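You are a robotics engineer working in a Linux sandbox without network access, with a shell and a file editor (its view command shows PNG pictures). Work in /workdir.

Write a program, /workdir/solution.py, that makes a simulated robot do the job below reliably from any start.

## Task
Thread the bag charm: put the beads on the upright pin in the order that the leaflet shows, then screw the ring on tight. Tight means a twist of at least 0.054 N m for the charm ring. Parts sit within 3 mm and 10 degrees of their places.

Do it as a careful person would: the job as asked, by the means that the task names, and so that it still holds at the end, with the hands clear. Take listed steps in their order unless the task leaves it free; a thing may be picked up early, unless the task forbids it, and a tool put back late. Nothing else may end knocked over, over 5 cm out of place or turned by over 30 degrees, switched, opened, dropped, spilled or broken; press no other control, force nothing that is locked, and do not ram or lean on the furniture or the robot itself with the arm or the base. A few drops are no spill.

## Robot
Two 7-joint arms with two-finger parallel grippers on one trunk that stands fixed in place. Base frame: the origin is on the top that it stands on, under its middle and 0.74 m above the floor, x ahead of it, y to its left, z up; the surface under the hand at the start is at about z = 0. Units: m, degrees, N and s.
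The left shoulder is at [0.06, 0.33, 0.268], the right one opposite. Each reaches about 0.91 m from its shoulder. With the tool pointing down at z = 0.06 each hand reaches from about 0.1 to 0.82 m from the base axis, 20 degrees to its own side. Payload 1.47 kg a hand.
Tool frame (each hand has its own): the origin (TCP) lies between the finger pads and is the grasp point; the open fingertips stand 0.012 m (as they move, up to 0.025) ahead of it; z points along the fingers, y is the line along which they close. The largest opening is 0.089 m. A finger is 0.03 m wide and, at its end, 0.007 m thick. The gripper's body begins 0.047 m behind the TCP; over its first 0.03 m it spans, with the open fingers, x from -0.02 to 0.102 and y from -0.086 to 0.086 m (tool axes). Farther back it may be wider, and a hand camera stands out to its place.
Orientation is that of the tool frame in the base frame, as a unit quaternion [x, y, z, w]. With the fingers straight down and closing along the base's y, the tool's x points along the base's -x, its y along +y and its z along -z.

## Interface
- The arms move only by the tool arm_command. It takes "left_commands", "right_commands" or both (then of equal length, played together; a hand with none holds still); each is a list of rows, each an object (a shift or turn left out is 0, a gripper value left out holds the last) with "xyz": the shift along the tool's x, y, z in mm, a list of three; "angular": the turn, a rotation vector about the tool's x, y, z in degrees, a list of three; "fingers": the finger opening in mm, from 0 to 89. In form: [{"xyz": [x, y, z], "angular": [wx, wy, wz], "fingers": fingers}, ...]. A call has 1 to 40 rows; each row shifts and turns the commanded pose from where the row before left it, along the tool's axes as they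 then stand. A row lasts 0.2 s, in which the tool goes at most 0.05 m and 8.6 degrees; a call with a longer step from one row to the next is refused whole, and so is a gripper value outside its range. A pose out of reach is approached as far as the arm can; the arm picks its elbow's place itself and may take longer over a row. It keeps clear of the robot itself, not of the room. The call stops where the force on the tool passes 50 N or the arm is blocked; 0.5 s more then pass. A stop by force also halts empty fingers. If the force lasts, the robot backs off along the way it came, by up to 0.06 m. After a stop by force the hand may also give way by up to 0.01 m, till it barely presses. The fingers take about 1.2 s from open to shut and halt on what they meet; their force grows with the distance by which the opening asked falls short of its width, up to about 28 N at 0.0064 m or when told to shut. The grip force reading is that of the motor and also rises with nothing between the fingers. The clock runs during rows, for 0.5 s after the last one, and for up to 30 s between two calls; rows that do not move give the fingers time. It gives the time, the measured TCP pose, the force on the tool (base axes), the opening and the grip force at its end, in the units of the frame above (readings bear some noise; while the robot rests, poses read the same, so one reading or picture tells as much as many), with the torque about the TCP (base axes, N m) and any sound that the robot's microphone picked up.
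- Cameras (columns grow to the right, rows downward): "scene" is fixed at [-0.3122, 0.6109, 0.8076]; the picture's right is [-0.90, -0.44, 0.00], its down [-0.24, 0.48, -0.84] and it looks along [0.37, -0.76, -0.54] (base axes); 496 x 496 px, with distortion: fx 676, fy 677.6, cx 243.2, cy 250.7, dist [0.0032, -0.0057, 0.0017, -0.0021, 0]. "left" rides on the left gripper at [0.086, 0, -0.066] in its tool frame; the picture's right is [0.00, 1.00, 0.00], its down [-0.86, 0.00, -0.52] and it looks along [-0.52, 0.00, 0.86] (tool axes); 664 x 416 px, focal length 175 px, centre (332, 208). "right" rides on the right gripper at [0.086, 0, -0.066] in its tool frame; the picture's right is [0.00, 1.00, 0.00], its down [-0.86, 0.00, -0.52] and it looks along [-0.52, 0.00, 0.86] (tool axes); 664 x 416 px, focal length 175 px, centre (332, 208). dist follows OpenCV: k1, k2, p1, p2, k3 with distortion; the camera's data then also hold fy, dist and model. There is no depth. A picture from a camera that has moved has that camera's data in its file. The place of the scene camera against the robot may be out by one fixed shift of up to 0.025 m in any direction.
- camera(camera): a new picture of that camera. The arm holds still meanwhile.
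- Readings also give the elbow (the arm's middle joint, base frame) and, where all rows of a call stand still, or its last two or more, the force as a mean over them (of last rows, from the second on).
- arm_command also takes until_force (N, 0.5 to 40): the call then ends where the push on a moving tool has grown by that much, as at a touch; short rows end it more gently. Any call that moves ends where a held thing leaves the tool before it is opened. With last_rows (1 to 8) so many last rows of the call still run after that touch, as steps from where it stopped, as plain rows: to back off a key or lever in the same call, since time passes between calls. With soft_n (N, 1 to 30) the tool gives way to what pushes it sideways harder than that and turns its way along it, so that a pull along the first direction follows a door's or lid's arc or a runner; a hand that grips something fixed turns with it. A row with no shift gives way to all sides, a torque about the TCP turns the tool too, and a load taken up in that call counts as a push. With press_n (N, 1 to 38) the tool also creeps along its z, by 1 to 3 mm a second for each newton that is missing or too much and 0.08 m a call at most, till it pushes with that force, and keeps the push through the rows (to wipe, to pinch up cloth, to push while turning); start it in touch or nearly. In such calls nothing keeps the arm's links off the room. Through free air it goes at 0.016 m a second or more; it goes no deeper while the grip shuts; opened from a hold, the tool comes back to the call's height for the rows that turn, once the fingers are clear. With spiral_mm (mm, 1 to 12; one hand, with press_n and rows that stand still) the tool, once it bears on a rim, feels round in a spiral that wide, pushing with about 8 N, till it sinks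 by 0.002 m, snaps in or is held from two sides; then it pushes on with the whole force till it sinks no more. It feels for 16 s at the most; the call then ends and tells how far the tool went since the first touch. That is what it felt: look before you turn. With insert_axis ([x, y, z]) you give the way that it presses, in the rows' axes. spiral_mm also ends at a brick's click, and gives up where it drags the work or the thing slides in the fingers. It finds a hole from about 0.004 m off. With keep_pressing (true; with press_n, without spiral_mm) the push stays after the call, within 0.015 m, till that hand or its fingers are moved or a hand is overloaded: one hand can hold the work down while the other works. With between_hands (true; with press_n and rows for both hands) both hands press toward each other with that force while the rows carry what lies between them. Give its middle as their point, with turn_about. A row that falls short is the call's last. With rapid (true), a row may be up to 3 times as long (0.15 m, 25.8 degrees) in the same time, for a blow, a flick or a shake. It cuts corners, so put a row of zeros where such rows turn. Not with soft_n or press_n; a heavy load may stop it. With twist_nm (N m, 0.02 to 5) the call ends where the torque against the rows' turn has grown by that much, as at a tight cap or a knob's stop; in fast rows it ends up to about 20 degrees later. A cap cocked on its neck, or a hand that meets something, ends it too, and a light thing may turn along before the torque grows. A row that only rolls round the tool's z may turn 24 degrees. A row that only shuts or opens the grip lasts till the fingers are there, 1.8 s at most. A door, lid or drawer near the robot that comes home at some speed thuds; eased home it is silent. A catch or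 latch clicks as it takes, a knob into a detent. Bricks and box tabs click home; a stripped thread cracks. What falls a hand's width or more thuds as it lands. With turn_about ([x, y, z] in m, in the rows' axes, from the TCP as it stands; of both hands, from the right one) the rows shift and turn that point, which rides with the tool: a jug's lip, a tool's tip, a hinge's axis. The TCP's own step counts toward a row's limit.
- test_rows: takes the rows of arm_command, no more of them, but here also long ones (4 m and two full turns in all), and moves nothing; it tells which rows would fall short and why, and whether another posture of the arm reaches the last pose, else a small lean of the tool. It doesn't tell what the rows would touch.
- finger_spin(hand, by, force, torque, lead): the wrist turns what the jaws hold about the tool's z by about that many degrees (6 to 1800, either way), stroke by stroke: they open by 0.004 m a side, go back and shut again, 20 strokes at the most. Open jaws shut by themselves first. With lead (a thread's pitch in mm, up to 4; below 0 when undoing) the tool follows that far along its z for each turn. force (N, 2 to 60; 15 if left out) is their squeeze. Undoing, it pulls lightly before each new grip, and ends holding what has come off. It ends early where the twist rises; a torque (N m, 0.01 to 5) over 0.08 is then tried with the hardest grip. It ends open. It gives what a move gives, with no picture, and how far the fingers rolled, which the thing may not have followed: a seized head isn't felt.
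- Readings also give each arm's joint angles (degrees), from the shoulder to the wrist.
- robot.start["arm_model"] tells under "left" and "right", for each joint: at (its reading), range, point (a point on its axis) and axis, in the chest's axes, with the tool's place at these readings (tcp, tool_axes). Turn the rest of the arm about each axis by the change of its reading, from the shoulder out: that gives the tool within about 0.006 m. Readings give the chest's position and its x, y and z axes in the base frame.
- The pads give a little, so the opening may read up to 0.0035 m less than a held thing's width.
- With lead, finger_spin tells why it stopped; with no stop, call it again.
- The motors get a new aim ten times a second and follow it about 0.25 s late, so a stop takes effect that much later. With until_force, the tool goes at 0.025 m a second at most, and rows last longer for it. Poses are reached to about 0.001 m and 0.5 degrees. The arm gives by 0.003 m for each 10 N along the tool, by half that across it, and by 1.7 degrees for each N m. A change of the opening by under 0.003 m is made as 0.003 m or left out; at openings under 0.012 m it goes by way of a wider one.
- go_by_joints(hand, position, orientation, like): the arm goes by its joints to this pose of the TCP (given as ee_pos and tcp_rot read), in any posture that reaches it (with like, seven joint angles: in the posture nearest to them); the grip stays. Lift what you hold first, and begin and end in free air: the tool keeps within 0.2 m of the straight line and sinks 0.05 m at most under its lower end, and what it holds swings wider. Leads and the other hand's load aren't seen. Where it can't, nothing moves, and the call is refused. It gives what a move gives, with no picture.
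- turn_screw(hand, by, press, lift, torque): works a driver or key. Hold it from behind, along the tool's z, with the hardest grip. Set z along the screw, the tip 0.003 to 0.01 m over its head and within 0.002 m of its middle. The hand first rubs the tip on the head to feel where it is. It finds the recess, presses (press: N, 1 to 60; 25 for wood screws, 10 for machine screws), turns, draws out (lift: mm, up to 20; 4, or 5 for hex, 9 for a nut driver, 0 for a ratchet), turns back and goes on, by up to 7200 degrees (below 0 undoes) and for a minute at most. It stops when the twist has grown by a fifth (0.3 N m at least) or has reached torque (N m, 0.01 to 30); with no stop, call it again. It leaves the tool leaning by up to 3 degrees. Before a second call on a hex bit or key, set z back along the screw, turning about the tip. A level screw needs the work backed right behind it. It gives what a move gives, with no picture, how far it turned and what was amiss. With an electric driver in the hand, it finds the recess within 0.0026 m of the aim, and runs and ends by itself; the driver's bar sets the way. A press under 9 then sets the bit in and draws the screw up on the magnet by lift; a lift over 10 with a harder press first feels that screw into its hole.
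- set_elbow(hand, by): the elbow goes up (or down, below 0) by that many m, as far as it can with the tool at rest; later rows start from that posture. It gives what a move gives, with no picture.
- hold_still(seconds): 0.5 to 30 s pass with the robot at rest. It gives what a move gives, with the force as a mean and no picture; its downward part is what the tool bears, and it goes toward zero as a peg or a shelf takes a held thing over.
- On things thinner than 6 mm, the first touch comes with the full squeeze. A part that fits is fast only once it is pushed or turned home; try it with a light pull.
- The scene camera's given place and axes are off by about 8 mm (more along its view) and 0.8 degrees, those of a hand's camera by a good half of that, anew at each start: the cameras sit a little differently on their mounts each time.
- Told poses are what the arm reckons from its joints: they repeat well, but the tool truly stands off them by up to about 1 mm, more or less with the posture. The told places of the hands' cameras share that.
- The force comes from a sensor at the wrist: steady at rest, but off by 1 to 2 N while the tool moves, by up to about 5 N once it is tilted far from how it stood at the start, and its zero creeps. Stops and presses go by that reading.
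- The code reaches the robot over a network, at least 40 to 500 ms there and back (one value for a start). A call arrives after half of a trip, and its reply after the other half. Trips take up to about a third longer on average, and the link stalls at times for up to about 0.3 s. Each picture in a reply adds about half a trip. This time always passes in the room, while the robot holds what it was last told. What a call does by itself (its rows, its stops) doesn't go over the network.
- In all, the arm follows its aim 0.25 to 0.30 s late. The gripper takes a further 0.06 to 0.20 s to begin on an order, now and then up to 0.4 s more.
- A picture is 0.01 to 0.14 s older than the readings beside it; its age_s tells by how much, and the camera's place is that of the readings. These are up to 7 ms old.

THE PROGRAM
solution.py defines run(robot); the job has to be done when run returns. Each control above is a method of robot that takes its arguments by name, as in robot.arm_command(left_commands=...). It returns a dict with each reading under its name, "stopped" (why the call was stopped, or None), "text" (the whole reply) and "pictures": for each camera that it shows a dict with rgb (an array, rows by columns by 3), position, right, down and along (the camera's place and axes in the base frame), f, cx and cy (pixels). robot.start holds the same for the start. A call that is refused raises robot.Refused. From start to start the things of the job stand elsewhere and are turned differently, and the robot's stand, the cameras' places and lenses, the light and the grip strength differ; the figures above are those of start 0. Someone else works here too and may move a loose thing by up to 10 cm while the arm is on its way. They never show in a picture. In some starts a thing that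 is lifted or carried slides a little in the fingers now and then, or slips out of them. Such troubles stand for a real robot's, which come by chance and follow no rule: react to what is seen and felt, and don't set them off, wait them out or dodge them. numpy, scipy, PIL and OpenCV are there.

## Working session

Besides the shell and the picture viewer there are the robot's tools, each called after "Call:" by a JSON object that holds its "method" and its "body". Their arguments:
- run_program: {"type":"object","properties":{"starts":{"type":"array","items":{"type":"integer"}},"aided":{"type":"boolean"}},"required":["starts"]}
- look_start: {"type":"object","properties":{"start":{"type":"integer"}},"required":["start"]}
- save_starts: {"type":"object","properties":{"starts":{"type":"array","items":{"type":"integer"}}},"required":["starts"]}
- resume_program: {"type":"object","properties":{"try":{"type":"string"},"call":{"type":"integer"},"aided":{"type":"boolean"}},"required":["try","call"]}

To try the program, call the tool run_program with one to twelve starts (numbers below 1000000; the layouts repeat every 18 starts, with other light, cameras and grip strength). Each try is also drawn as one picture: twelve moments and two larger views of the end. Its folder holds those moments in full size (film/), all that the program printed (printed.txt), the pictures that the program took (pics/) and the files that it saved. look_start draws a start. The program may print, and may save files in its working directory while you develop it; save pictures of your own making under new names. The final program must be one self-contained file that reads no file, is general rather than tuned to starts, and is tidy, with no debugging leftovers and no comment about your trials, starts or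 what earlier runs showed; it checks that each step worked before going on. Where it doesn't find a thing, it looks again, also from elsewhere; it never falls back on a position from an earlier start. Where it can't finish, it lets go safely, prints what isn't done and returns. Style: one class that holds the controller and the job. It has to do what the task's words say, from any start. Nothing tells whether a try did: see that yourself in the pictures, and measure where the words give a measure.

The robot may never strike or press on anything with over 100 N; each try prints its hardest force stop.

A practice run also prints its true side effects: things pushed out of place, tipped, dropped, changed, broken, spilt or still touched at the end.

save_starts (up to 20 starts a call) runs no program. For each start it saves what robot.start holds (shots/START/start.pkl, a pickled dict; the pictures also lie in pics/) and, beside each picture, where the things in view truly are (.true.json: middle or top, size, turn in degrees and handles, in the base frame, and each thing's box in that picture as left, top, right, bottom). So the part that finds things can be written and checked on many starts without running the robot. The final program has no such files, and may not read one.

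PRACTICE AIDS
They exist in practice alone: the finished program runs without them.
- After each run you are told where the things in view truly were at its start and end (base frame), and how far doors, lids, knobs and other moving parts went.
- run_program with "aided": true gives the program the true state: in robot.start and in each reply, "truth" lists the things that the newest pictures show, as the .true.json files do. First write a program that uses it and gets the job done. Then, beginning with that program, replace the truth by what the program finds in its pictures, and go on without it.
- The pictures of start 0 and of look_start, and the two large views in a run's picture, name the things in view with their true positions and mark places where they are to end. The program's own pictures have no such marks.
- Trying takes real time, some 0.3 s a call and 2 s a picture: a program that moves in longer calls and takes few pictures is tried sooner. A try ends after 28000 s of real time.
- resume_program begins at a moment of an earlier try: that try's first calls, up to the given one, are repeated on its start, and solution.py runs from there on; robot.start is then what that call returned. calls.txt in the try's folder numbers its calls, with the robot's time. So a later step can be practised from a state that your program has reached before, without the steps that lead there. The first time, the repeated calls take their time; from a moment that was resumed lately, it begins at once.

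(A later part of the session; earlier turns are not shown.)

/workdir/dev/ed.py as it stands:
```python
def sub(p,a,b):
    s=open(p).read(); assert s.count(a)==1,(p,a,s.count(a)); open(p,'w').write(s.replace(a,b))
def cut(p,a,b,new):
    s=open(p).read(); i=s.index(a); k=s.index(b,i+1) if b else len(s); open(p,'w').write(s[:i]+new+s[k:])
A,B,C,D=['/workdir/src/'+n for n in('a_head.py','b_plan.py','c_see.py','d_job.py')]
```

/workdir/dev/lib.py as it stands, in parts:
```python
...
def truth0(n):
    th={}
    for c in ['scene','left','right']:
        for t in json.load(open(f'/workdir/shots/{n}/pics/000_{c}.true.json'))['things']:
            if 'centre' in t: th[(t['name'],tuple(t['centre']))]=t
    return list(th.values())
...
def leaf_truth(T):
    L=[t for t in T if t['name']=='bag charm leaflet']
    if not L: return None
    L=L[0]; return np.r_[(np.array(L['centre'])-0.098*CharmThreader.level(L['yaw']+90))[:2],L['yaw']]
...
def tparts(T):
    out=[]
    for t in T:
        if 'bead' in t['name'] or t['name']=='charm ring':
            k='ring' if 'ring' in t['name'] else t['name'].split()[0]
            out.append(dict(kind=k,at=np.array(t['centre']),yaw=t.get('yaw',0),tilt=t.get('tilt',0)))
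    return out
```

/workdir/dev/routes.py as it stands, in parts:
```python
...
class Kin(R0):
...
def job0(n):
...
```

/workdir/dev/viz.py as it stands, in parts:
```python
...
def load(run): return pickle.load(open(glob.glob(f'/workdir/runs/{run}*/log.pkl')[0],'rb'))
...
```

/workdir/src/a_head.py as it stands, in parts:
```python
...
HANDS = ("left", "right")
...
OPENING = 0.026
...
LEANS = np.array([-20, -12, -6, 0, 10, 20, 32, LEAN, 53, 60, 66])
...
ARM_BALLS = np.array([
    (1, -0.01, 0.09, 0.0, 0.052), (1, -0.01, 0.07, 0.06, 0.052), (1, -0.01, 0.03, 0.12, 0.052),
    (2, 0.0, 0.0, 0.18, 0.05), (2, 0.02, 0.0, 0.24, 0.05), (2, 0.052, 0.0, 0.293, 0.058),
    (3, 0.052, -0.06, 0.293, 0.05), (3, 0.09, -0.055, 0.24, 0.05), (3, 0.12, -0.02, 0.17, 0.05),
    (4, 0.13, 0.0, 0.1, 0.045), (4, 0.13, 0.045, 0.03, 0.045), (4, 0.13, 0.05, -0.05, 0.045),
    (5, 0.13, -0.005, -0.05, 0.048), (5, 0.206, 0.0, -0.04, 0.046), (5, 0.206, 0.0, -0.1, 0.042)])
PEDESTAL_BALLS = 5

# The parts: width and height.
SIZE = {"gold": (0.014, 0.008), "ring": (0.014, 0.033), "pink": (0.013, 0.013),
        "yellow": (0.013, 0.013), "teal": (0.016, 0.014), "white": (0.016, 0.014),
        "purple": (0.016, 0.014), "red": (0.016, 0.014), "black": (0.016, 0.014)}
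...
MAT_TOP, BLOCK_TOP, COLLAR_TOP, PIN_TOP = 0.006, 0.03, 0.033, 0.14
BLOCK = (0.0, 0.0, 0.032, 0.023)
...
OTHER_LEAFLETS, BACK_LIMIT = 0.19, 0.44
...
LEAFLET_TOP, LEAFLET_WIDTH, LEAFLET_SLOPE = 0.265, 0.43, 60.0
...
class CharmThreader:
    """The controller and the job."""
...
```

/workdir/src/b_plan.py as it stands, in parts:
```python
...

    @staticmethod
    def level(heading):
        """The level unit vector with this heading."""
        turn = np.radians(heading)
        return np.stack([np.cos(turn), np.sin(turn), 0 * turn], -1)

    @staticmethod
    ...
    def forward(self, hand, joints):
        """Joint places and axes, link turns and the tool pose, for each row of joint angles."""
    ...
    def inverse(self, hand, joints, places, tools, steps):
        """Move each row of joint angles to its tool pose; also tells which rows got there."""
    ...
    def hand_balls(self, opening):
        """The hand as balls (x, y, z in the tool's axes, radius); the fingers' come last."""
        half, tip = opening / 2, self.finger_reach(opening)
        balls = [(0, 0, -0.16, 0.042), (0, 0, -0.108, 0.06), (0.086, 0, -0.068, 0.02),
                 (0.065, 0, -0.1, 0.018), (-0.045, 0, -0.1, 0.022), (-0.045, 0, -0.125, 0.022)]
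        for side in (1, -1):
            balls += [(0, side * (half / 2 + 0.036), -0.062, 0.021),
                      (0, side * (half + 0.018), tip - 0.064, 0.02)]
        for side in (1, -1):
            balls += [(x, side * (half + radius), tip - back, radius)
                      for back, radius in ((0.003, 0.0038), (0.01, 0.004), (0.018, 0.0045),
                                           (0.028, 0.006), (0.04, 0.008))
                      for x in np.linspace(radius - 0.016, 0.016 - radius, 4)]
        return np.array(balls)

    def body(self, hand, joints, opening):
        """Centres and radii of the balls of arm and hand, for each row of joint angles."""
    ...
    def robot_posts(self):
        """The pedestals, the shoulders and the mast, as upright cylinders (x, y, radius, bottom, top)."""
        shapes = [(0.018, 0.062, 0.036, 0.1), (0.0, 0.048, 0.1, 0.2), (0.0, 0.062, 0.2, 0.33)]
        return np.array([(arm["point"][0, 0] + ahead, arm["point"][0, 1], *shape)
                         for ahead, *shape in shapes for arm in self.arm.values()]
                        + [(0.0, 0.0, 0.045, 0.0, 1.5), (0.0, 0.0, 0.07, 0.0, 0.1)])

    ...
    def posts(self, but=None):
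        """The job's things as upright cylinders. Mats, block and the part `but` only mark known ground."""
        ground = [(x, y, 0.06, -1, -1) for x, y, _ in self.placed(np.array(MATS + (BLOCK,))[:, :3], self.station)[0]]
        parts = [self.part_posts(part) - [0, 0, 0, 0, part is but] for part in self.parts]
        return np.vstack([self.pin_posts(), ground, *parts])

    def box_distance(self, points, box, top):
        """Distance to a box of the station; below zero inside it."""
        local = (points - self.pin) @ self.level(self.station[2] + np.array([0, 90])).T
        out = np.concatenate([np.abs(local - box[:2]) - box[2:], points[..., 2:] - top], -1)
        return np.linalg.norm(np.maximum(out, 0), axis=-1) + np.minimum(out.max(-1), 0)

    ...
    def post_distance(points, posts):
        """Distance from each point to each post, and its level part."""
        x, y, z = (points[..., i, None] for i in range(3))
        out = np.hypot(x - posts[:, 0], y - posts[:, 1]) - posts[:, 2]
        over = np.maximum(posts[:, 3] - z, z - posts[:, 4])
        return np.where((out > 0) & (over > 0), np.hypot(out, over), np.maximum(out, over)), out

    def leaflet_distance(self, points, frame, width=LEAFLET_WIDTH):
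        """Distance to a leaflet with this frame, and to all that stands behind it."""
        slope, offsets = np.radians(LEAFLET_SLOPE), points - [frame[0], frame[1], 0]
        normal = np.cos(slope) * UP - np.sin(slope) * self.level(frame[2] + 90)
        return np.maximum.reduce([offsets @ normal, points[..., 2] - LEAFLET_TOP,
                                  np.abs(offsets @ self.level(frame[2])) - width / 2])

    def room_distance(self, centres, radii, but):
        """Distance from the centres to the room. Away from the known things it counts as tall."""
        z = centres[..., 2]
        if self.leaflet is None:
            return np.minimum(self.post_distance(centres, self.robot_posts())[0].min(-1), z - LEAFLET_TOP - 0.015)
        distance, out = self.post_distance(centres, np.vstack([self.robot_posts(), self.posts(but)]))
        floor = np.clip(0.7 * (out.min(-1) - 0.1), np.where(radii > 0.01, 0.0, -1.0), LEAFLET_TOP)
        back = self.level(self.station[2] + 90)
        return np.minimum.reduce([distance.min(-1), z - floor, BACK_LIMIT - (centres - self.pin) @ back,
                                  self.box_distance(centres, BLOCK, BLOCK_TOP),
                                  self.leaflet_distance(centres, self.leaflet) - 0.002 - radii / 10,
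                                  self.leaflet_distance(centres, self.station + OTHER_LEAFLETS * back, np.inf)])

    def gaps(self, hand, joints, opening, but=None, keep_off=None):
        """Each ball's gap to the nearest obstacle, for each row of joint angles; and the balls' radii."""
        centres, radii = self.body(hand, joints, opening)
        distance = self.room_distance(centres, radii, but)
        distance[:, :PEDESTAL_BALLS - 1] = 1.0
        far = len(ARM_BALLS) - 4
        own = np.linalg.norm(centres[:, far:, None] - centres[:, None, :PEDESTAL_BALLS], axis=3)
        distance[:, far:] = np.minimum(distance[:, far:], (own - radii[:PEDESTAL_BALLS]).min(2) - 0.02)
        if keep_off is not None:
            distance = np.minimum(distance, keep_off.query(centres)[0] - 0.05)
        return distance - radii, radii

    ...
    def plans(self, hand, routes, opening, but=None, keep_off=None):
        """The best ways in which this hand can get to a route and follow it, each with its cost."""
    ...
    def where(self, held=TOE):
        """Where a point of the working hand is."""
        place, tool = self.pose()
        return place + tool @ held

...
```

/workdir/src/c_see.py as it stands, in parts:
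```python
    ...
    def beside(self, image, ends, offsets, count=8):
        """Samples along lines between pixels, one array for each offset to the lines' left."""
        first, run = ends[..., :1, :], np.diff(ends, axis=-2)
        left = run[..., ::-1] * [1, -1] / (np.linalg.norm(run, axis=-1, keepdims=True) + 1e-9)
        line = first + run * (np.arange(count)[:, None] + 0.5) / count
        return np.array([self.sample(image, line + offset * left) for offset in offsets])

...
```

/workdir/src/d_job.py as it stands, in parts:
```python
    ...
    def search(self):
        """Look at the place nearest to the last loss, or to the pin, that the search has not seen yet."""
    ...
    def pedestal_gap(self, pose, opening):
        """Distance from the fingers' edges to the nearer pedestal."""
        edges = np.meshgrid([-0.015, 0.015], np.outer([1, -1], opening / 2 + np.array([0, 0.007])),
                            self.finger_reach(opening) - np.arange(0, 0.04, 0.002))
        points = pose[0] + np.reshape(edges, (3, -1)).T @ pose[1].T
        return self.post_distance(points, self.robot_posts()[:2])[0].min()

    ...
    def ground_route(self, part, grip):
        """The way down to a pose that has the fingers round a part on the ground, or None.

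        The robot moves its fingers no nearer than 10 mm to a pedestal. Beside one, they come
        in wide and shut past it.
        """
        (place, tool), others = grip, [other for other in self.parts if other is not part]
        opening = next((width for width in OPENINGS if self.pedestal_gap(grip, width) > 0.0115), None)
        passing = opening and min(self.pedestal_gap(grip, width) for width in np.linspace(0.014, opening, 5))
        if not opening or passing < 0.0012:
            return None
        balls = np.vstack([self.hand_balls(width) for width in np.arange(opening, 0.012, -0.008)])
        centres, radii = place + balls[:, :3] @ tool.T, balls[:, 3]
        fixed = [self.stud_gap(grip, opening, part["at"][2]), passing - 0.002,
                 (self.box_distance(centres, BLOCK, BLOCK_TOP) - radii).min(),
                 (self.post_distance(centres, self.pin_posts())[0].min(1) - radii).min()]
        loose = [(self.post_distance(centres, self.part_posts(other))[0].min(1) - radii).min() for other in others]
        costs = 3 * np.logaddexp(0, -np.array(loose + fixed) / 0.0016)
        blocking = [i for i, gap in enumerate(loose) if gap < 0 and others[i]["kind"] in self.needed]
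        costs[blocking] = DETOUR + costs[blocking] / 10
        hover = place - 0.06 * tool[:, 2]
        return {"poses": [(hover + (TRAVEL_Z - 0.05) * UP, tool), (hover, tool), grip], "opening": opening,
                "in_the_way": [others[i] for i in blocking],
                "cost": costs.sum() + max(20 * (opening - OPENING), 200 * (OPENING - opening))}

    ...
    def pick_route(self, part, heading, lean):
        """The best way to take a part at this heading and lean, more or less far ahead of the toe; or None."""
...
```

```bash
cd /workdir && export OMP_NUM_THREADS=1 OPENBLAS_NUM_THREADS=1; nproc; time python dev/routes.py; cat dev/evalparts.py dev/viz.py dev/looks.py; ls -la runs/*/log.pkl | awk '{print $5,$9}' | tail -20; ls /tmp/crops
```

```text
1
import sys; sys.path.insert(0,'/workdir/dev')
from lib import *
from collections import defaultdict,Counter
from multiprocessing import Pool
def one(run):
    j,L=job_for(run); j.station=station0(j.n); out=[]; bad=[]
    j.leaflet=L[-1].get('leaflet',None); done=set()
    for i,e in enumerate(L[:140]):
        if e['tag'].split()[0] not in('look_at','pick') or not e['truth']: continue
        v=view_of(j,e); j.stack_top=e.get('stack',0.13); T=[p for p in tparts(e['truth']) if 0<p['at'][2]<0.045 and np.linalg.norm((p['at']-j.pin)[:2])>0.01]
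        key=(tuple(np.round(v['position']*50)),str(sorted(str(p['at']) for p in T)))
        if key in done: continue
        done.add(key)
        P=j.find_parts(v,v['position']+0.06*j.level(j.heading())); h=j.heading()
        def cut(c,lab):
            g=c*[1,1,0]+0.013*UP+np.stack(np.meshgrid(*[np.arange(-22,22,0.44)/1000]*2,[0]),-1)[:,:,0]; bad.append((np.nan_to_num(j.colours_at(v,g))*1.3,lab))
        for p in P:
            q=min(T,key=lambda q:np.linalg.norm((q['at']-p['at'])[:2]),default=None); d=np.linalg.norm((p['at']-q['at'])[:2])*1000 if q else 99
            if d>(16 if q and q['kind']=='ring' and q['tilt']>10 else 9): out.append(('FP',p['kind'],p['range'])); cut(p['at'],'FP%s %.2f %.2f'%(p['kind'][:2],p['range'],p.get('cl',0))) if p['range']<0.42 else 0; continue
            q['hit']=1
            if q['kind']!=p['kind']: out.append(('X',q['kind']+'>'+p['kind'],p['range'])); cut(p['at'],'%s>%s %.2f %.1f'%(q['kind'][:2],p['kind'][:2],p['range'],p.get('cl',0))); continue
            if q['kind']=='black': continue
            tq=min(q['tilt'],180-q['tilt']) if q['kind']!='ring' else q['tilt']; ax,dep=j.hole_axis(v,p); th=np.degrees(np.arccos(np.clip(ax[2],-1,1)))
            if tq>10:
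                out.append(('lying',q['kind'],p['range'],tq,p['tilt'],p['sure'],th,dep))
                if p['range']<0.3 and (p['sure'] and abs(p['tilt']-tq)>15): cut(p['at'],'L%d>%d %d %.2f'%(tq,p['tilt'],p['yaw'],dep))
                continue
            if p['tilt']: out.append(('T',p['kind'],p['range'])); cut(p['at'],'T%d %.3f %.2f'%(th,dep,p['range']))
            out.append(('ok',p['kind'],p['range'],p['likeness'],d,th,dep,p['lead']))
        for q in T:
            if 'hit' not in q and j.plain_to_see(v,np.r_[q['at'][:2],j.ground_at(q['at'])]):
                d=v['position']-q['at']; out.append(('miss',q['kind'],d@d/d[2])); cut(q['at'],'miss %s %.2f'%(q['kind'][:3],d@d/d[2]))
    return out,bad
R=Pool(2).map(one,sys.argv[1:],1); out=sum((r[0] for r in R),[]); bad=sum((r[1] for r in R),[])
for lo,hi in((0,0.22),(0.22,0.3),(0.3,0.45),(0.45,2)):
    o=[x for x in out if lo<x[2]<=hi]; print('range',hi,dict(Counter(x[0]+' '+x[1] for x in o if x[0] not in('ok','lying'))))
    if hi<0.4:
      for k in SIZE:
        a=np.array([x[3:] for x in o if x[0]=='ok' and x[1]==k])
        if len(a): print('  %-6s n%3d like %.2f/%.2f err %.1f/%.1f tilt %d/%d depth %.3f/%.3f lead %.3f'%(k,len(a),a[:,0].min(),np.median(a[:,0]),np.median(a[:,1]),a[:,1].max(),np.median(a[:,2]),a[:,2].max(),a[:,3].min(),np.median(a[:,3]),a[:,4].min()))
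      print('  lying',dict(Counter('%s%d>%d%s'%(x[1][:2],x[3],round(x[4]/5)*5,'' if x[5] else '?') for x in o if x[0]=='lying')))
if bad: sheet([b[0] for b in bad[:65]],13,labels=[b[1] for b in bad])
import pickle,numpy as np,cv2,glob
def load(run): return pickle.load(open(glob.glob(f'/workdir/runs/{run}*/log.pkl')[0],'rb'))
def proj(p,X):
    d=X-p['position']; z=d@p['along']; z=np.where(z>1e-3,z,1e-3)
    return np.stack([p['cx']+p['f']*(d@p['right'])/z,p['cy']+p['f']*(d@p['down'])/z],-1)
def ortho(p,c,half,res,z,off=0.5):
    a=np.arange(-half,half,res); X=np.stack(np.broadcast_arrays(c[0]-a[:,None],c[1]-a[None],z),-1)
    uv=(proj(p,X)-off).astype(np.float32); return cv2.remap(p['rgb'],uv[...,0],uv[...,1],cv2.INTER_CUBIC)
def sheet(ims,cols,out='/workdir/pics/m.png',labels=None):
    h=max(i.shape[0] for i in ims); w=max(i.shape[1] for i in ims); rows=-(-len(ims)//cols); M=np.zeros((rows*h,cols*w,3),np.uint8)
    for k,i in enumerate(ims):
        i=np.clip(i,0,255).astype(np.uint8)
        if i.ndim==2: i=np.dstack([i]*3)
        i=np.ascontiguousarray(i)
        if labels: cv2.putText(i,str(labels[k]),(2,11),0,0.4,(255,255,0),1)
        M[k//cols*h:k//cols*h+i.shape[0],k%cols*w:k%cols*w+i.shape[1]]=i
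    cv2.imwrite(out,M[...,::-1])
def crop(p,u,v,r,s,rv=None):
    rv=rv or r
    return cv2.resize(cv2.getRectSubPix(p['rgb'],(2*r,2*rv),(float(u),float(v))),None,fx=s,fy=s,interpolation=cv2.INTER_CUBIC)
exec(open('/workdir/dev/lib.py').read())
j,L=job_for(sys.argv[1]); c=np.array([float(sys.argv[2]),float(sys.argv[3]),0.013]); half=float(sys.argv[4]); ims=[]
for i in sys.argv[5:]:
    e=L[int(i)]; v=view_of(j,e); g=c+np.stack(np.meshgrid(np.linspace(-half,half,260),np.linspace(half,-half,260),[0]),-1)[:,:,0]
    ims.append(np.nan_to_num(j.colours_at(v,g))*1.2); print(i,e['tag'],len(e['truth']),[(t['kind'],t['at'].tolist(),t['tilt']) for t in tparts(e['truth']) if np.linalg.norm((t['at']-c)[:2])<half])
sheet(ims,5,labels=sys.argv[5:])
9934039 runs/003_start1/log.pkl
19224333 runs/004_start1/log.pkl
15663388 runs/006_start5/log.pkl
11700987 runs/007_start1/log.pkl
37835340 runs/008_start1/log.pkl
1576175 runs/010_start5/log.pkl
4817038 runs/013_start5/log.pkl
9901429 runs/017_start0/log.pkl
29064351 runs/017_start1/log.pkl
24897473 runs/017_start3/log.pkl
9064314 runs/018_start3/log.pkl
24066085 runs/019_start11/log.pkl
29901642 runs/019_start13/log.pkl
28237519 runs/019_start3/log.pkl
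32397110 runs/020_start11/log.pkl
29060138 runs/020_start14/log.pkl
34901839 runs/020_start2/log.pkl
28238978 runs/020_start4/log.pkl
31567799 runs/020_start6/log.pkl
018_start0.pkl
018_start3.pkl
019_start11.pkl
019_start13.pkl
019_start14.pkl
019_start3.pkl
020_start11.pkl
020_start14.pkl
020_start2.pkl
020_start4.pkl
020_start6.pkl
020_start7.pkl
022_start1.pklmultiprocessing.pool.RemoteTraceback: 
"""
Traceback (most recent call last):
  File "/workdir/dev/routes.py", line 20, in one
    j=job0(n); out=[]
  File "/workdir/dev/routes.py", line 10, in job0
    if j.leaflet is None: j.leaflet=load({0:'018_start0',3:'019_start3'}[n])[-1]['leaflet'] if n in(0,3) else np.array([0.30,-0.22,-90])
                                    ~~~~^^^^^^^^^^^^^^^^^^^^^^^^^^^^^^^^^^^^
  File "/workdir/dev/viz.py", line 2, in load
    def load(run): return pickle.load(open(glob.glob(f'/workdir/runs/{run}*/log.pkl')[0],'rb'))
                                           ~~~~~~~~~~~~~~~~~~~~~~~~~~~~~~~~~~~~~~~~~~^^^
IndexError: list index out of range
"""

The above exception was the direct cause of the following exception:

Traceback (most recent call last):
  File "/workdir/dev/routes.py", line 33, in <module>
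    for s in Pool(2).imap(one,[int(a) for a in sys.argv[1:]] or range(18)): print(s,flush=True)
             ~~~~~~~~~~~~^^^^^^^^^^^^^^^^^^^^^^^^^^^^^^^^^^^^^^^^^^^^^^^^^
IndexError: list index out of range

real	0m0.837s
user	0m0.756s
sys	0m0.137s
```

```bash
cd /workdir && export OMP_NUM_THREADS=1 OPENBLAS_NUM_THREADS=1; cat > /tmp/leaf.py <<'E'
exec(open('/workdir/dev/lib.py').read())
for r in ('017_start0','019_start3'):
    L=load(r)
    for e in (L if isinstance(L,list) else []):
        f=leaf_truth(e.get('truth') or []) if isinstance(e,dict) else None
        if f is not None: print(r,f); break
for n in range(18): print(n,leaf_truth(truth0(n)),len(tparts(truth0(n))))
E
python /tmp/leaf.py
cat > dev/blocked.py <<'E'
exec(open('/workdir/dev/routes.py').read().split("if __name__")[0])
import re
seen=set()
for f in sorted(glob.glob('/workdir/runs/0[12]*/trace.txt')):
    for l in open(f):
        if 'would meet' not in l: continue
        h='left' if l.split()[1]=='l' else 'right'; w=float(re.search(r' w ([0-9.]+)',l)[1]); q=np.array(re.search(r' w [0-9.]+ \[([^]]*)\]',l)[1].split(),float)
        p=np.array(eval(re.search(r't\d+ (\[[^]]*\])',l)[1]))
        j=CharmThreader(Kin(11)) if 'j' not in dir() else j
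        st=j.forward(h,q[None]); q,_=j.inverse(h,q[None],p[None],st['tool'],5)
        c,r=j.body(h,q,w); d=j.post_distance(c[0],j.robot_posts())[0]-r[:,None]; d[:5]=1
        a,b=np.unravel_index(d.argmin(),d.shape); far=len(ARM_BALLS)-4
        own=np.linalg.norm(c[0,far:,None]-c[0,None,:5],axis=2)-r[far:,None]-r[:5]; a2,b2=np.unravel_index(own.argmin(),own.shape)
        big=np.where(r[:,None]>0.01,d,1); a3,b3=np.unravel_index(big.argmin(),big.shape)
        print(f.split('/')[3],h[0],q[0].round().astype(int),'w%d'%(w*1e3),'ball %d post %d gap %.1f'%(a-15,b,d.min()*1e3),'big %d post %d %.1f'%(a3-15,b3,big.min()*1e3),'own',a2+far-15,b2,'%.1f'%(own.min()*1e3))
E
python dev/blocked.py; python -c "
import pickle;s=pickle.load(open('shots/1/start.pkl','rb'));print(s['arm_model']['right']['range'])"
```

```text
017_start0 [  0.321  -0.29  -90.   ]
019_start3 [  0.308  -0.21  -71.   ]
0 None 9
1 [ 0.397  0.416 40.   ] 11
2 [  0.309  -0.284 -77.   ] 9
3 None 9
4 [  0.254  -0.214 -89.   ] 9
5 [  0.269  -0.27  -87.   ] 9
6 [   0.288   -0.207 -106.   ] 9
7 [  0.253  -0.205 -86.   ] 9
8 [  0.347  -0.264 -93.   ] 9
9 [  0.252  -0.265 -87.   ] 9
10 [   0.299   -0.16  -103.   ] 9
11 [   0.289   -0.21  -106.   ] 9
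12 [  0.356  -0.278 -83.   ] 9
13 [ 0.352  0.437 38.   ] 11
14 [  0.295  -0.239 -81.   ] 8
15 None 9
16 [  0.357  -0.249 -84.   ] 6
17 None 9
017_start3 r [  77  -40  -87  163  -48   85 -160] w26 ball 13 post 1 gap 6.2 big 7 post 1 13.9 own 2 0 148.8
019_start14 r [  24  -24  -86  164  -23   68 -158] w15 ball 17 post 1 gap 2.0 big 2 post 3 14.9 own 2 0 138.5
020_start7 r [ -56  -30  -42  181   28   47 -139] w26 ball -3 post 5 gap 21.7 big -3 post 5 21.7 own -3 0 106.0
023_start11 r [  15  -34  -59  169  -25   68 -152] w40 ball 2 post 3 gap 18.6 big 2 post 3 18.6 own 2 0 120.4
023_start11 r [  35  -47  -70  167  -40   78 -149] w88 ball 2 post 3 gap 16.1 big 2 post 3 16.1 own 2 0 126.2
023_start11 r [  26  -45  -72  167  -36   75 -142] w41 ball 2 post 3 gap 19.0 big 2 post 3 19.0 own 2 0 125.0
023_start11 r [  27  -35  -59  168  -30   71 -157] w87 ball 2 post 3 gap 16.1 big 2 post 3 16.1 own 2 0 124.2
023_start11 r [ 74 114 -95 173  74 132 -37] w25 ball 10 post 1 gap 11.3 big 7 post 1 20.0 own 4 2 135.9
023_start11 r [  10  -29  -51  169  -19   66 -157] w41 ball 2 post 3 gap 18.5 big 2 post 3 18.5 own 2 0 118.9
023_start11 r [   0  -33  -56  172  -21   62 -149] w20 ball 33 post 1 gap 14.4 big 2 post 3 19.2 own 2 0 116.6
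023_start11 r [  24  -32  -55  168  -27   70 -160] w87 ball 2 post 3 gap 16.5 big 2 post 3 16.5 own 2 0 123.8
023_start11 r [-119  -55  -53  156  -27  112 -158] w26 ball 2 post 5 gap 13.4 big 2 post 5 13.4 own 2 2 95.8
023_start11 r [ -84  -30 -103  153  -25   80 -157] w25 ball -9 post 6 gap 34.1 big -9 post 6 34.1 own 2 0 164.8
023_start11 r [ -70  -34 -103  151  -31   85 -156] w25 ball -9 post 6 gap 48.7 big -9 post 6 48.7 own 2 0 165.9
023_start11 r [ -98  -30 -104  152  -20   79 -154] w25 ball -8 post 6 gap 22.7 big -8 post 6 22.7 own 2 0 167.7
023_start11 r [-95 -39  27 154  -2 104 153] w25 ball 13 post 5 gap 7.7 big 2 post 5 11.8 own 6 0 42.5
023_start11 r [-85  28 -78 153  16  77 153] w25 ball 13 post 1 gap 51.3 big 2 post 5 55.6 own 2 0 171.6
023_start11 r [-148  -24   13  163   -8   84  166] w25 ball 2 post 5 gap 16.2 big 2 post 5 16.2 own 2 0 89.4
023_start13 r [ 70  33   6 108 -68  62  77] w25 ball -2 post 4 gap 62.3 big -2 post 4 62.3 own -4 4 274.1
023_start13 r [ 70  33   6 108 -68  62  77] w25 ball -2 post 4 gap 62.2 big -2 post 4 62.2 own -4 4 274.1
023_start13 r [ 63  24  11 108 -71  41 106] w25 ball -2 post 4 gap 68.5 big -2 post 4 68.5 own -4 4 274.5
023_start13 r [ 73  34   2 105 -64  65  88] w26 ball -2 post 4 gap 53.7 big -2 post 4 53.7 own -4 4 277.5
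023_start13 r [ 73  34   2 105 -64  65  88] w26 ball -2 post 4 gap 53.9 big -2 post 4 53.9 own -4 4 277.6
[[-175.0, 175.0], [-116.0, 118.0], [-175.0, 175.0], [-3.0, 181.0], [-175.0, 175.0], [-95.0, 178.0], [-175.0, 175.0]]
```

```bash
cd /workdir && export OMP_NUM_THREADS=1 OPENBLAS_NUM_THREADS=1; python - <<'E'
exec(open('dev/ed.py').read())
sub('dev/routes.py',"j.leaflet=load({0:'018_start0',3:'019_start3'}[n])[-1]['leaflet'] if n in(0,3) else np.array([0.30,-0.22,-90])","j.leaflet=np.array({0:[0.321,-0.29,-90],3:[0.308,-0.21,-71]}.get(n,[0.30,-0.22,-90]))")
E
cat > dev/passed.py <<'E'
exec(open('/workdir/dev/routes.py').read().split("if __name__")[0])
import re,collections
j=CharmThreader(Kin(11)); G=collections.defaultdict(list)
for f in sorted(glob.glob('/workdir/runs/019*/trace.txt')+glob.glob('/workdir/runs/02*/trace.txt')):
    for l in open(f):
        if not l.startswith('  arm') : continue
        try:
            h='left' if l.split()[1]=='l' else 'right'; w=float(re.search(r' w ([0-9.]+)',l)[1]); q=np.array(re.search(r' w [0-9.]+ \[([^]]*)\]',l)[1].split(),float)
            p=np.array(eval(re.search(r't\d+ (\[[^]]*\])',l)[1]))
        except Exception: continue
        if np.hypot(p[0]-0.07,abs(p[1])-0.33)>0.2: continue
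        st=j.forward(h,q[None]); q,_=j.inverse(h,q[None],p[None],st['tool'],3)
        c,r=j.body(h,q,w); d=j.post_distance(c[0],j.robot_posts())[0]-r[:,None]
        for a,b in np.argwhere(d<0.03):
            if a>=5: G[(min(int(a)-15,10),int(b)//2)].append(round(d[a,b]*1e3))
for k,v in sorted(G.items()): print(k,len(v),sorted(set(v))[:8])
E
python dev/passed.py; time python dev/routes.py
```

```text
(-10, 3) 11 [6, 10, 13, 15, 16, 18, 22, 24]
(-9, 3) 25 [-1, 1, 5, 6, 8, 11, 14, 15]
(-8, 3) 39 [15, 22, 23, 24, 25, 26, 27, 28]
(-7, 3) 2 [1, 11]
(-6, 3) 2 [13, 25]
(-5, 2) 6 [13, 23, 28, 29, 30]
(-5, 3) 5 [16, 19, 20, 24, 27]
(-4, 2) 1 [29]
(-4, 3) 19 [6, 11, 13, 14, 15, 18, 21, 22]
(-3, 2) 3 [22, 28]
(-3, 3) 20 [-2, 1, 2, 3, 4, 6, 14, 23]
(-2, 2) 18 [13, 15, 18, 20, 22, 23, 24, 25]
(-2, 3) 3 [27, 28, 29]
(-1, 2) 5 [27, 28, 29, 30]
(1, 0) 6 [24, 25, 27, 28, 29, 30]
(1, 2) 413 [14, 15, 16, 17, 18, 19, 20, 21]
(1, 3) 10 [15, 18, 26, 27, 28]
(2, 0) 66 [16, 17, 19, 20, 21, 22, 24, 25]
(2, 1) 134 [13, 14, 15, 16, 17, 18, 19, 20]
(2, 2) 176 [3, 4, 5, 6, 11, 12, 13, 14]
(4, 2) 396 [14, 15, 16, 17, 18, 19, 20, 21]
(5, 2) 384 [19, 20, 21, 22, 23, 24, 25, 26]
(6, 0) 6 [25, 26, 27, 29]
(6, 2) 148 [12, 13, 15, 16, 17, 18, 19, 22]
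(7, 0) 21 [20, 21, 22, 23, 24, 25, 26, 27]
(7, 2) 105 [16, 17, 24, 25, 26, 27, 28, 29]
(8, 0) 38 [17, 18, 19, 20, 21, 22, 23, 24]
(8, 2) 301 [16, 17, 21, 22, 23, 24, 25, 26]
(9, 0) 52 [10, 12, 14, 15, 16, 17, 18, 19]
(9, 2) 146 [19, 21, 22, 24, 25, 26, 27, 28]
(10, 0) 4669 [1, 2, 3, 4, 5, 6, 7, 8]
(10, 1) 27 [23, 24, 25, 26, 27, 28, 29, 30]
(10, 2) 175 [8, 9, 10, 11, 12, 13, 14, 15]
0 ['l', 'r'] te(117,-395) r h122 l45 o77 c3.7  1s
1 ['l', 'r'] ri(560,412) l h243 l45 o26 c3.7  0s
2 ['l', 'r'] te(121,-396) r h121 l45 o82 c4.2  1s
3 ['l', 'r'] te(96,-410) r h105 l45 o72 c2.3  1s | wh(146,-390) r h132 l45 o26 c4.8  0s
4 ['l', 'r'] 
5 ['l', 'r'] te(96,-406) r h104 l45 o72 c2.3  1s | wh(164,-396) r h81 l45 o26 c2.1  1s
6 ['l', 'r'] 
7 ['l', 'r'] te(124,-398) r h125 l45 o72 c9.2 ['white'] 3s | >wh(161,-380) r h76 l45 o26 c0.6  1s
8 ['l', 'r'] te(109,-402) r h122 l45 o88 c3.7  1s
9 ['l', 'r'] te(116,-406) r h116 l45 o26 c3.6  1s | pi(214,-445) r h87 l45 o26 c2.0  1s | ri(198,-387) r h103 l45 o26 c2.5  0s
10 ['l', 'r'] 
11 ['l', 'r'] te(113,-396) r h112 l45 o88 c11.4 ['white'] 2s | >wh(153,-378) r h144 l32 o36 c7.2  3s | wh(153,-378) r h144 l32 o51 c6.8  3s
12 ['l', 'r'] te(112,-401) r h112 l45 o77 c9.5 ['white'] 3s | >wh(148,-387) r h157 l45 o82 c2.0  1s | ri(197,-393) r h84 l45 o26 c2.7  0s
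13 ['l', 'r'] pi(578,461) l h335 l45 o26 c2.3  0s
14 ['l', 'r'] te(114,-395) r h121 l45 o82 c11.6 ['white'] 3s | >wh(157,-390) r h194 l32 o26 c6.9  3s | wh(157,-390) r h194 l32 o26 c6.9  3s | ri(190,-384) r h90 l45 o26 c2.1  0s
15 ['l', 'r'] te(117,-399) r h102 l60 o88 c9.7  3s | pi(216,-438) l h250 l45 o26 c2.3  0s | wh(152,-379) r h154 l32 o72 c8.4  3s
16 ['l', 'r'] te(109,-398) r h105 l45 o88 c13.4 ['white'] 2s | >wh(141,-401) r h203 l45 o21 c1.2  1s
17 ['l', 'r'] pi(192,-440) r h26 l45 o26 c2.2  0s | wh(145,-384) r h154 l45 o82 c2.6  1s
real	1m33.615s
user	2m56.397s
sys	0m2.252s
```

```bash
cd /workdir && export OMP_NUM_THREADS=1 OPENBLAS_NUM_THREADS=1; cp -r src /tmp/src_023; cat > dev/table.py <<'E'
exec(open('/workdir/dev/routes.py').read().split("if __name__")[0])
def table(j,p,leans=LEANS,step=10):
    balls=j.hand_balls(OPENING)
    for lean in leans:
        out=[]
        for h in range(0,360,step):
            r=j.pick_route(p,p['yaw']+h,lean)
            if not r: continue
            g=np.min([j.room_distance(a+balls[:,:3]@b.T,balls[:,3],p)-balls[:,3] for a,b in r['poses']],0)
            if g.min()<=0:
                if g.min()>-0.008: out.append('%d:b%d(%.0f)'%((p['yaw']+h)%360,g.argmin(),g.min()*1e3))
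                continue
            pl=[(x['cost'],hd[0]) for hd in HANDS for x in j.plans(hd,[r],OPENING,p)[:1]]
            a,b=r['poses'][2]; cam=j.post_distance(a+b@balls[2,:3],j.robot_posts()[2:4])[0].min()-0.02
            out.append('%d:o%d c%.1f%s %s%s'%((p['yaw']+h)%360,r['opening']*1e3,r['cost'],'B'*len(r['in_the_way']),'%.1f%s'%min(pl) if pl else '--',' cam%.0f'%(cam*1e3) if cam<0.025 else ''))
        print('lean',lean,' | '.join(out))
if __name__=='__main__':
    j=job0(int(sys.argv[1])); c=np.array([float(sys.argv[2]),float(sys.argv[3])])
    print([(p['kind'],(p['at'][:2]*1000).astype(int).tolist()) for p in j.parts])
    table(j,min(j.parts,key=lambda p:np.linalg.norm(p['at'][:2]-c)))
E
time python dev/table.py 11 0.153 -0.378
```

```text
[('gold', [198, -157]), ('teal', [113, -396]), ('white', [140, -140]), ('pink', [206, -440]), ('purple', [104, -202]), ('white', [153, -378]), ('red', [188, -193]), ('gold', [114, -431]), ('ring', [206, -399]), ('black', [155, -189]), ('yellow', [156, -439])]
lean -20.0 294:o26 c9.9 13.2r | 304:o26 c9.8 14.3r | 314:o26 c10.8 -- | 324:b2(-2) | 334:b2(-7)
lean -12.0 264:b6(-6) | 274:o26 c9.4 -- | 284:o26 c9.0 -- | 294:o26 c8.4 -- | 304:o26 c8.7 -- | 314:o26 c10.6 -- | 324:o26 c12.6 -- | 334:b2(-6) | 344:b2(-8) | 354:b2(-6) | 4:o26 c11.7 -- | 14:o26 c11.3 -- | 24:b8(-0)
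lean -6.0 274:b6(-6) | 284:o26 c6.8 -- | 294:o26 c7.2 -- | 304:o26 c7.9 -- | 314:b1(-2) | 324:b4(-7) | 334:o26 c13.1 -- | 344:o26 c12.8 -- | 354:o26 c12.5 -- | 4:o26 c12.2 -- | 14:b8(-1)
lean 0.0 304:b1(-8)
lean 10.0 94:b2(-2) | 104:b2(-5) | 194:b2(-7) | 204:b6(-3)
lean 20.0 114:o26 c9.9 14.5r cam6 | 124:b2(-3) | 174:b2(-6) | 184:o21 c13.2 17.6r cam0
lean 32.0 124:o26 c10.9 12.2r cam13 | 134:o26 c8.8 10.3r cam8 | 144:o36 c7.2 8.9r cam3 | 154:o67 c8.1 10.2r cam1 | 164:o82 c14.9 16.8r cam7
lean 45.0 124:o82 c14.2B 17.1r
lean 53.0 
lean 60.0 114:b7(-8)
lean 66.0 
real	0m5.889s
user	0m5.778s
sys	0m0.108s
```

```bash
cd /workdir && export OMP_NUM_THREADS=1 OPENBLAS_NUM_THREADS=1; python - <<'E'
exec(open('dev/ed.py').read())
sub(B,'''        balls = [(0, 0, -0.16, 0.042), (0, 0, -0.108, 0.06), (0.086, 0, -0.068, 0.02),
                 (0.065, 0, -0.1, 0.018), (-0.045, 0, -0.1, 0.022), (-0.045, 0, -0.125, 0.022)]
        for side in (1, -1):
            balls += [(0, side * (half / 2 + 0.036), -0.062, 0.021),''','''        balls = [(0, 0, -0.16, 0.042), (0, 0, -0.12, 0.047), (0.086, 0, -0.068, 0.02),
                 (0.065, 0, -0.1, 0.018), (-0.045, 0, -0.1, 0.022), (-0.045, 0, -0.125, 0.022)]
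        for side in (1, -1):
            balls += [(0, side * 0.03, -0.09, 0.035), (0, side * (half / 2 + 0.036), -0.062, 0.021),''')
sub(B,'''        return np.maximum.reduce([offsets @ normal, points[..., 2] - LEAFLET_TOP,
                                  np.abs(offsets @ self.level(frame[2])) - width / 2])''','''        out = np.maximum(offsets @ normal, points[..., 2] - LEAFLET_TOP)
        return self.corner_distance(out, np.abs(offsets @ self.level(frame[2])) - width / 2)''')
sub(B,'''    @staticmethod
    def post_distance(points, posts):''','''    @staticmethod
    def corner_distance(one, other):
        """Distance to a solid, from those to two of its faces that meet at a right angle."""
        return np.where((one > 0) & (other > 0), np.hypot(one, other), np.maximum(one, other))

    def post_distance(self, points, posts):''')
sub(B,'''        over = np.maximum(posts[:, 3] - z, z - posts[:, 4])
        return np.where((out > 0) & (over > 0), np.hypot(out, over), np.maximum(out, over)), out''','''        return self.corner_distance(out, np.maximum(posts[:, 3] - z, z - posts[:, 4])), out''')
sub('dev/table.py','g.min()>-0.008','g.min()>-0.015')
E
python dev/table.py 11 0.153 -0.378;python dev/table.py 11 0.113 -0.396 | tail -n +2;  python dev/table.py 14 0.157 -0.39 | tail -n 6
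```

```text
[('gold', [198, -157]), ('teal', [113, -396]), ('white', [140, -140]), ('pink', [206, -440]), ('purple', [104, -202]), ('white', [153, -378]), ('red', [188, -193]), ('gold', [114, -431]), ('ring', [206, -399]), ('black', [155, -189]), ('yellow', [156, -439])]
lean -20.0 294:o26 c9.9 13.1r | 304:o26 c9.8 14.2r | 314:o26 c10.8 -- | 324:o26 c9.5 -- | 334:b2(-6) | 344:b2(-15) | 354:b2(-13) | 4:b2(-9)
lean -12.0 264:b7(-6) | 274:o26 c9.4 -- | 284:o26 c9.0 -- | 294:o26 c8.4 -- | 304:o26 c8.7 -- | 314:o26 c10.6 -- | 324:o26 c12.6 -- | 334:b2(-6) | 344:b2(-8) | 354:b2(-6) | 4:o26 c11.7 -- | 14:o26 c11.3 -- | 24:b10(-0)
lean -6.0 274:b7(-6) | 284:o26 c6.8 -- | 294:o26 c7.2 -- | 304:o26 c7.9 -- | 314:b4(-2) | 324:b4(-7) | 334:o26 c13.1 -- | 344:o26 c12.8 -- | 354:o26 c12.5 -- | 4:o26 c12.2 -- | 14:b10(-1)
lean 0.0 284:b6(-6) | 294:b5(-3) | 304:b5(-8) | 314:b5(-11) | 324:b5(-13) | 334:b5(-14) | 344:b5(-13) | 354:b5(-10) | 4:b5(-6) | 14:b10(-8)
lean 10.0 94:b2(-2) | 104:b2(-5) | 114:b2(-11) | 184:b2(-14) | 194:b2(-7) | 204:b7(-3)
lean 20.0 114:o26 c9.9 13.9r cam6 | 124:b2(-3) | 134:b2(-11) | 164:b2(-10) | 174:b2(-6) | 184:o21 c13.2 17.7r cam0
lean 32.0 124:o26 c10.9 12.1r cam13 | 134:o26 c8.8 10.1r cam8 | 144:o36 c7.2 8.7r cam3 | 154:o67 c8.1 10.0r cam1 | 164:o82 c14.9 16.5r cam7
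lean 45.0 124:o82 c14.2B 16.2r | 134:o77 c2.4 4.1r | 144:o51 c1.2 6.4r
lean 53.0 124:b8(-2) | 134:b6(-7)
lean 60.0 114:b8(-8) | 124:b8(-7) | 134:b7(-11)
lean 66.0 114:b8(-12) | 124:b8(-12)
lean -20.0 292:o72 c17.8B -- | 302:o82 c18.1B --
lean -12.0 282:o77 c19.2B -- | 292:b19(-0) | 302:b15(-4) | 312:b15(-5)
lean -6.0 292:b4(-14) | 302:b4(-14) | 312:b4(-15)
lean 0.0 
lean 10.0 
lean 20.0 
lean 32.0 112:b2(-9) | 122:b2(-12)
lean 45.0 112:o88 c11.4B 12.5r cam14 | 122:o82 c11.8B 12.9r cam14
lean 53.0 112:o82 c16.6B 17.6r | 122:o77 c17.5B 18.5r
lean 60.0 102:o88 c11.9 13.1r | 112:o77 c16.2B 17.2r | 122:o67 c20.6B 21.7r | 132:o88 c26.1BB 28.0r
lean 66.0 102:o88 c11.6 13.3r | 112:o72 c16.5B 17.7r | 122:o67 c23.5BB 24.9r | 132:o82 c31.7BBB 35.3r
lean 20.0 74:b10(-10) | 84:b27(-3) | 94:b26(-3) | 104:b26(-3) | 114:b24(-4) | 124:b24(-5) | 134:b2(-11) | 144:b2(-15) | 154:b2(-14) | 164:b2(-10) | 174:b2(-2) | 184:o26 c7.0 -- cam8 | 194:o26 c7.0 -- cam17 | 204:b7(-2) | 214:b7(-12)
lean 32.0 64:b10(-7) | 74:b23(-4) | 84:b23(-2) | 94:b26(-2) | 104:b26(-3) | 114:b25(-4) | 124:b24(-6) | 134:b24(-7) | 144:b24(-5) | 154:b24(-3) | 164:b28(-2) | 174:o26 c12.4B 13.7r cam15 | 184:o26 c7.2 8.1r cam21 | 194:o26 c6.9 7.9r | 204:o26 c7.8 9.7r | 214:b48(-1) | 224:b7(-9)
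lean 45.0 44:b10(-14) | 54:b15(-5) | 64:b15(-5) | 74:b19(-3) | 84:b23(-1) | 94:b23(-1) | 104:b26(-2) | 114:b26(-4) | 124:b25(-6) | 134:b24(-9) | 144:b24(-9) | 154:b24(-7) | 164:b28(-7) | 174:b28(-5) | 184:b28(-0) | 194:o26 c6.8B 8.8r | 204:b48(-4) | 214:b48(-7) | 224:b48(-7)
lean 53.0 44:b10(-10) | 54:o26 c12.0 15.3r | 64:b15(-4) | 74:b15(-2) | 84:b19(-1) | 94:b23(-1) | 104:b26(-1) | 114:b26(-4) | 124:b26(-6) | 134:b24(-9) | 144:b24(-11) | 154:b28(-10) | 164:b28(-10) | 174:b28(-8) | 184:b28(-2) | 194:b48(-0) | 204:b48(-6) | 214:b48(-10) | 224:b48(-10)
lean 60.0 44:b11(-7) | 54:o26 c9.7 12.3r | 64:o26 c11.9 13.8r | 74:b15(-2) | 84:b15(-0) | 94:o26 c8.0 11.8r | 104:b23(-1) | 114:b26(-3) | 124:b26(-6) | 134:b25(-9) | 144:b24(-13) | 154:b28(-14) | 164:b28(-14) | 174:b0(-9) | 184:b0(-14) | 194:b0(-14) | 204:b0(-9) | 214:b48(-12) | 224:b48(-14)
lean 66.0 44:b11(-6) | 54:o26 c9.5 12.4r | 64:o26 c9.2 11.4r | 74:o26 c11.9 14.0r | 84:o26 c11.7 14.2r | 94:o26 c8.0 11.2r | 104:o26 c8.9 13.8r | 114:b27(-2) | 124:b26(-5) | 134:b26(-9) | 144:b24(-13) | 154:b24(-14) | 224:b44(-14)
```

```bash
cd /workdir && export OMP_NUM_THREADS=1 OPENBLAS_NUM_THREADS=1; python - <<'E'
exec(open('dev/ed.py').read())
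sub(B,'''        balls = [(0, 0, -0.16, 0.042), (0, 0, -0.12, 0.047), (0.086, 0, -0.068, 0.02),
                 (0.065, 0, -0.1, 0.018), (-0.045, 0, -0.1, 0.022), (-0.045, 0, -0.125, 0.022)]
        for side in (1, -1):
            balls += [(0, side * 0.03, -0.09, 0.035), (0, side * (half / 2 + 0.036), -0.062, 0.021),
                      (0, side * (half + 0.018), tip - 0.064, 0.02)]''','''        balls = [(0, 0, -0.16, 0.042), (0, 0, -0.12, 0.047), (0.065, 0, -0.1, 0.018),
                 (-0.045, 0, -0.1, 0.022), (-0.045, 0, -0.125, 0.022)]
        for side in (1, -1):
            balls += [(0.089, side * 0.008, -0.071, 0.02), (0, side * 0.03, -0.09, 0.035),
                      (0, side * (half / 2 + 0.036), -0.062, 0.021), (0, side * (half + 0.018), tip - 0.064, 0.02)]''')
sub(B,'(0.0, 0.062, 0.2, 0.33)]','(0.0, 0.053, 0.2, 0.33)]')
cut(B,'    def room_distance(','    def gaps(','''    def room_distance(self, centres, radii, but):
        """Distance from the centres to the room. Away from the known things it counts as tall."""
        z, (robot, beside) = centres[..., 2], self.post_distance(centres, self.robot_posts())
        robot = robot.min(-1) - BODY_MARGIN * (radii > 0.01)
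        if self.leaflet is None:
            return np.minimum(robot, z - LEAFLET_TOP - 0.015)
        things, out = self.post_distance(centres, self.posts(but))
        away = np.minimum(beside.min(-1), out.min(-1))
        floor = np.clip(0.7 * (away - 0.1), np.where(radii > 0.01, 0.0, -1.0), LEAFLET_TOP)
        back = self.level(self.station[2] + 90)
        return np.minimum.reduce([robot, things.min(-1), z - floor, BACK_LIMIT - (centres - self.pin) @ back,
                                  self.box_distance(centres, BLOCK, BLOCK_TOP),
                                  self.leaflet_distance(centres, self.leaflet) - 0.002 - radii / 10,
                                  self.leaflet_distance(centres, self.station + OTHER_LEAFLETS * back, np.inf)])

''')
sub(A,'PEDESTAL_BALLS = 5\n','PEDESTAL_BALLS = 5\n\n# The robot refuses to move nearer than this to its own body.\nBODY_MARGIN = 0.0115\n')
sub(D,'self.pedestal_gap(grip, width) > 0.0115','self.pedestal_gap(grip, width) > BODY_MARGIN')
sub('dev/table.py','balls[2,:3]','balls[5,:3]')
E
python dev/routes.py 2>&1 | cut -c1-230
```

```text
0 ['l', 'r'] te(117,-395) r h122 l45 o77 c3.7  1s
1 ['l', 'r'] ri(560,412) l h243 l45 o26 c3.7  0s
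2 ['l', 'r'] te(121,-396) r h121 l45 o82 c4.2  1s
3 ['l', 'r'] te(96,-410) r h105 l45 o72 c2.3  1s | wh(146,-390) r h132 l45 o26 c4.8  0s
4 ['l', 'r'] 
5 ['l', 'r'] te(96,-406) r h109 l45 o82 c2.8  1s | wh(164,-396) r h81 l45 o26 c2.1  1s
6 ['l', 'r'] 
7 ['l', 'r'] te(124,-398) r h125 l45 o72 c9.2 ['white'] 3s | >wh(161,-380) r h91 l45 o21 c1.6  1s | re(191,-189) l h245 l45 o26 c2.2  1s
8 ['l', 'r'] te(109,-402) r h122 l45 o88 c3.7  1s
9 ['l', 'r'] te(116,-406) r h116 l45 o26 c3.6  1s | pi(214,-445) r h87 l45 o26 c2.0  1s | ri(198,-387) r h103 l45 o26 c2.5  0s
10 ['l', 'r'] wh(168,-388) r h118 l45 o26 c2.4  1s
11 ['l', 'r'] te(113,-396) r h102 l60 o88 c11.9  3s
12 ['l', 'r'] te(112,-401) r h112 l45 o77 c9.5 ['white'] 3s | >wh(148,-387) r h157 l45 o82 c2.0  1s | ri(197,-393) r h84 l45 o26 c2.7  0s
13 ['l', 'r'] pi(578,461) l h335 l45 o26 c2.3  0s
14 ['l', 'r'] te(114,-395) r h121 l45 o82 c11.6 ['white'] 3s | >wh(157,-390) r h184 l32 o26 c7.2  3s | wh(157,-390) r h194 l32 o26 c6.9  3s | ri(190,-384) r h90 l45 o26 c2.1  1s
15 ['l', 'r'] te(117,-399) r h102 l66 o77 c9.6  3s | pi(216,-438) l h250 l45 o26 c2.3  1s | wh(152,-379) r h164 l45 o88 c9.6 ['ring'] 3s | >ri(190,-383) r h93 l45 o26 c0.9  0s
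16 ['l', 'r'] te(109,-398) r h105 l45 o88 c13.4 ['white'] 3s | >wh(141,-401) r h103 l45 o26 c2.3  1s
17 ['l', 'r'] pi(192,-440) r h111 l45 o26 c3.4  0s | wh(145,-384) r h154 l45 o82 c2.6  1s
```

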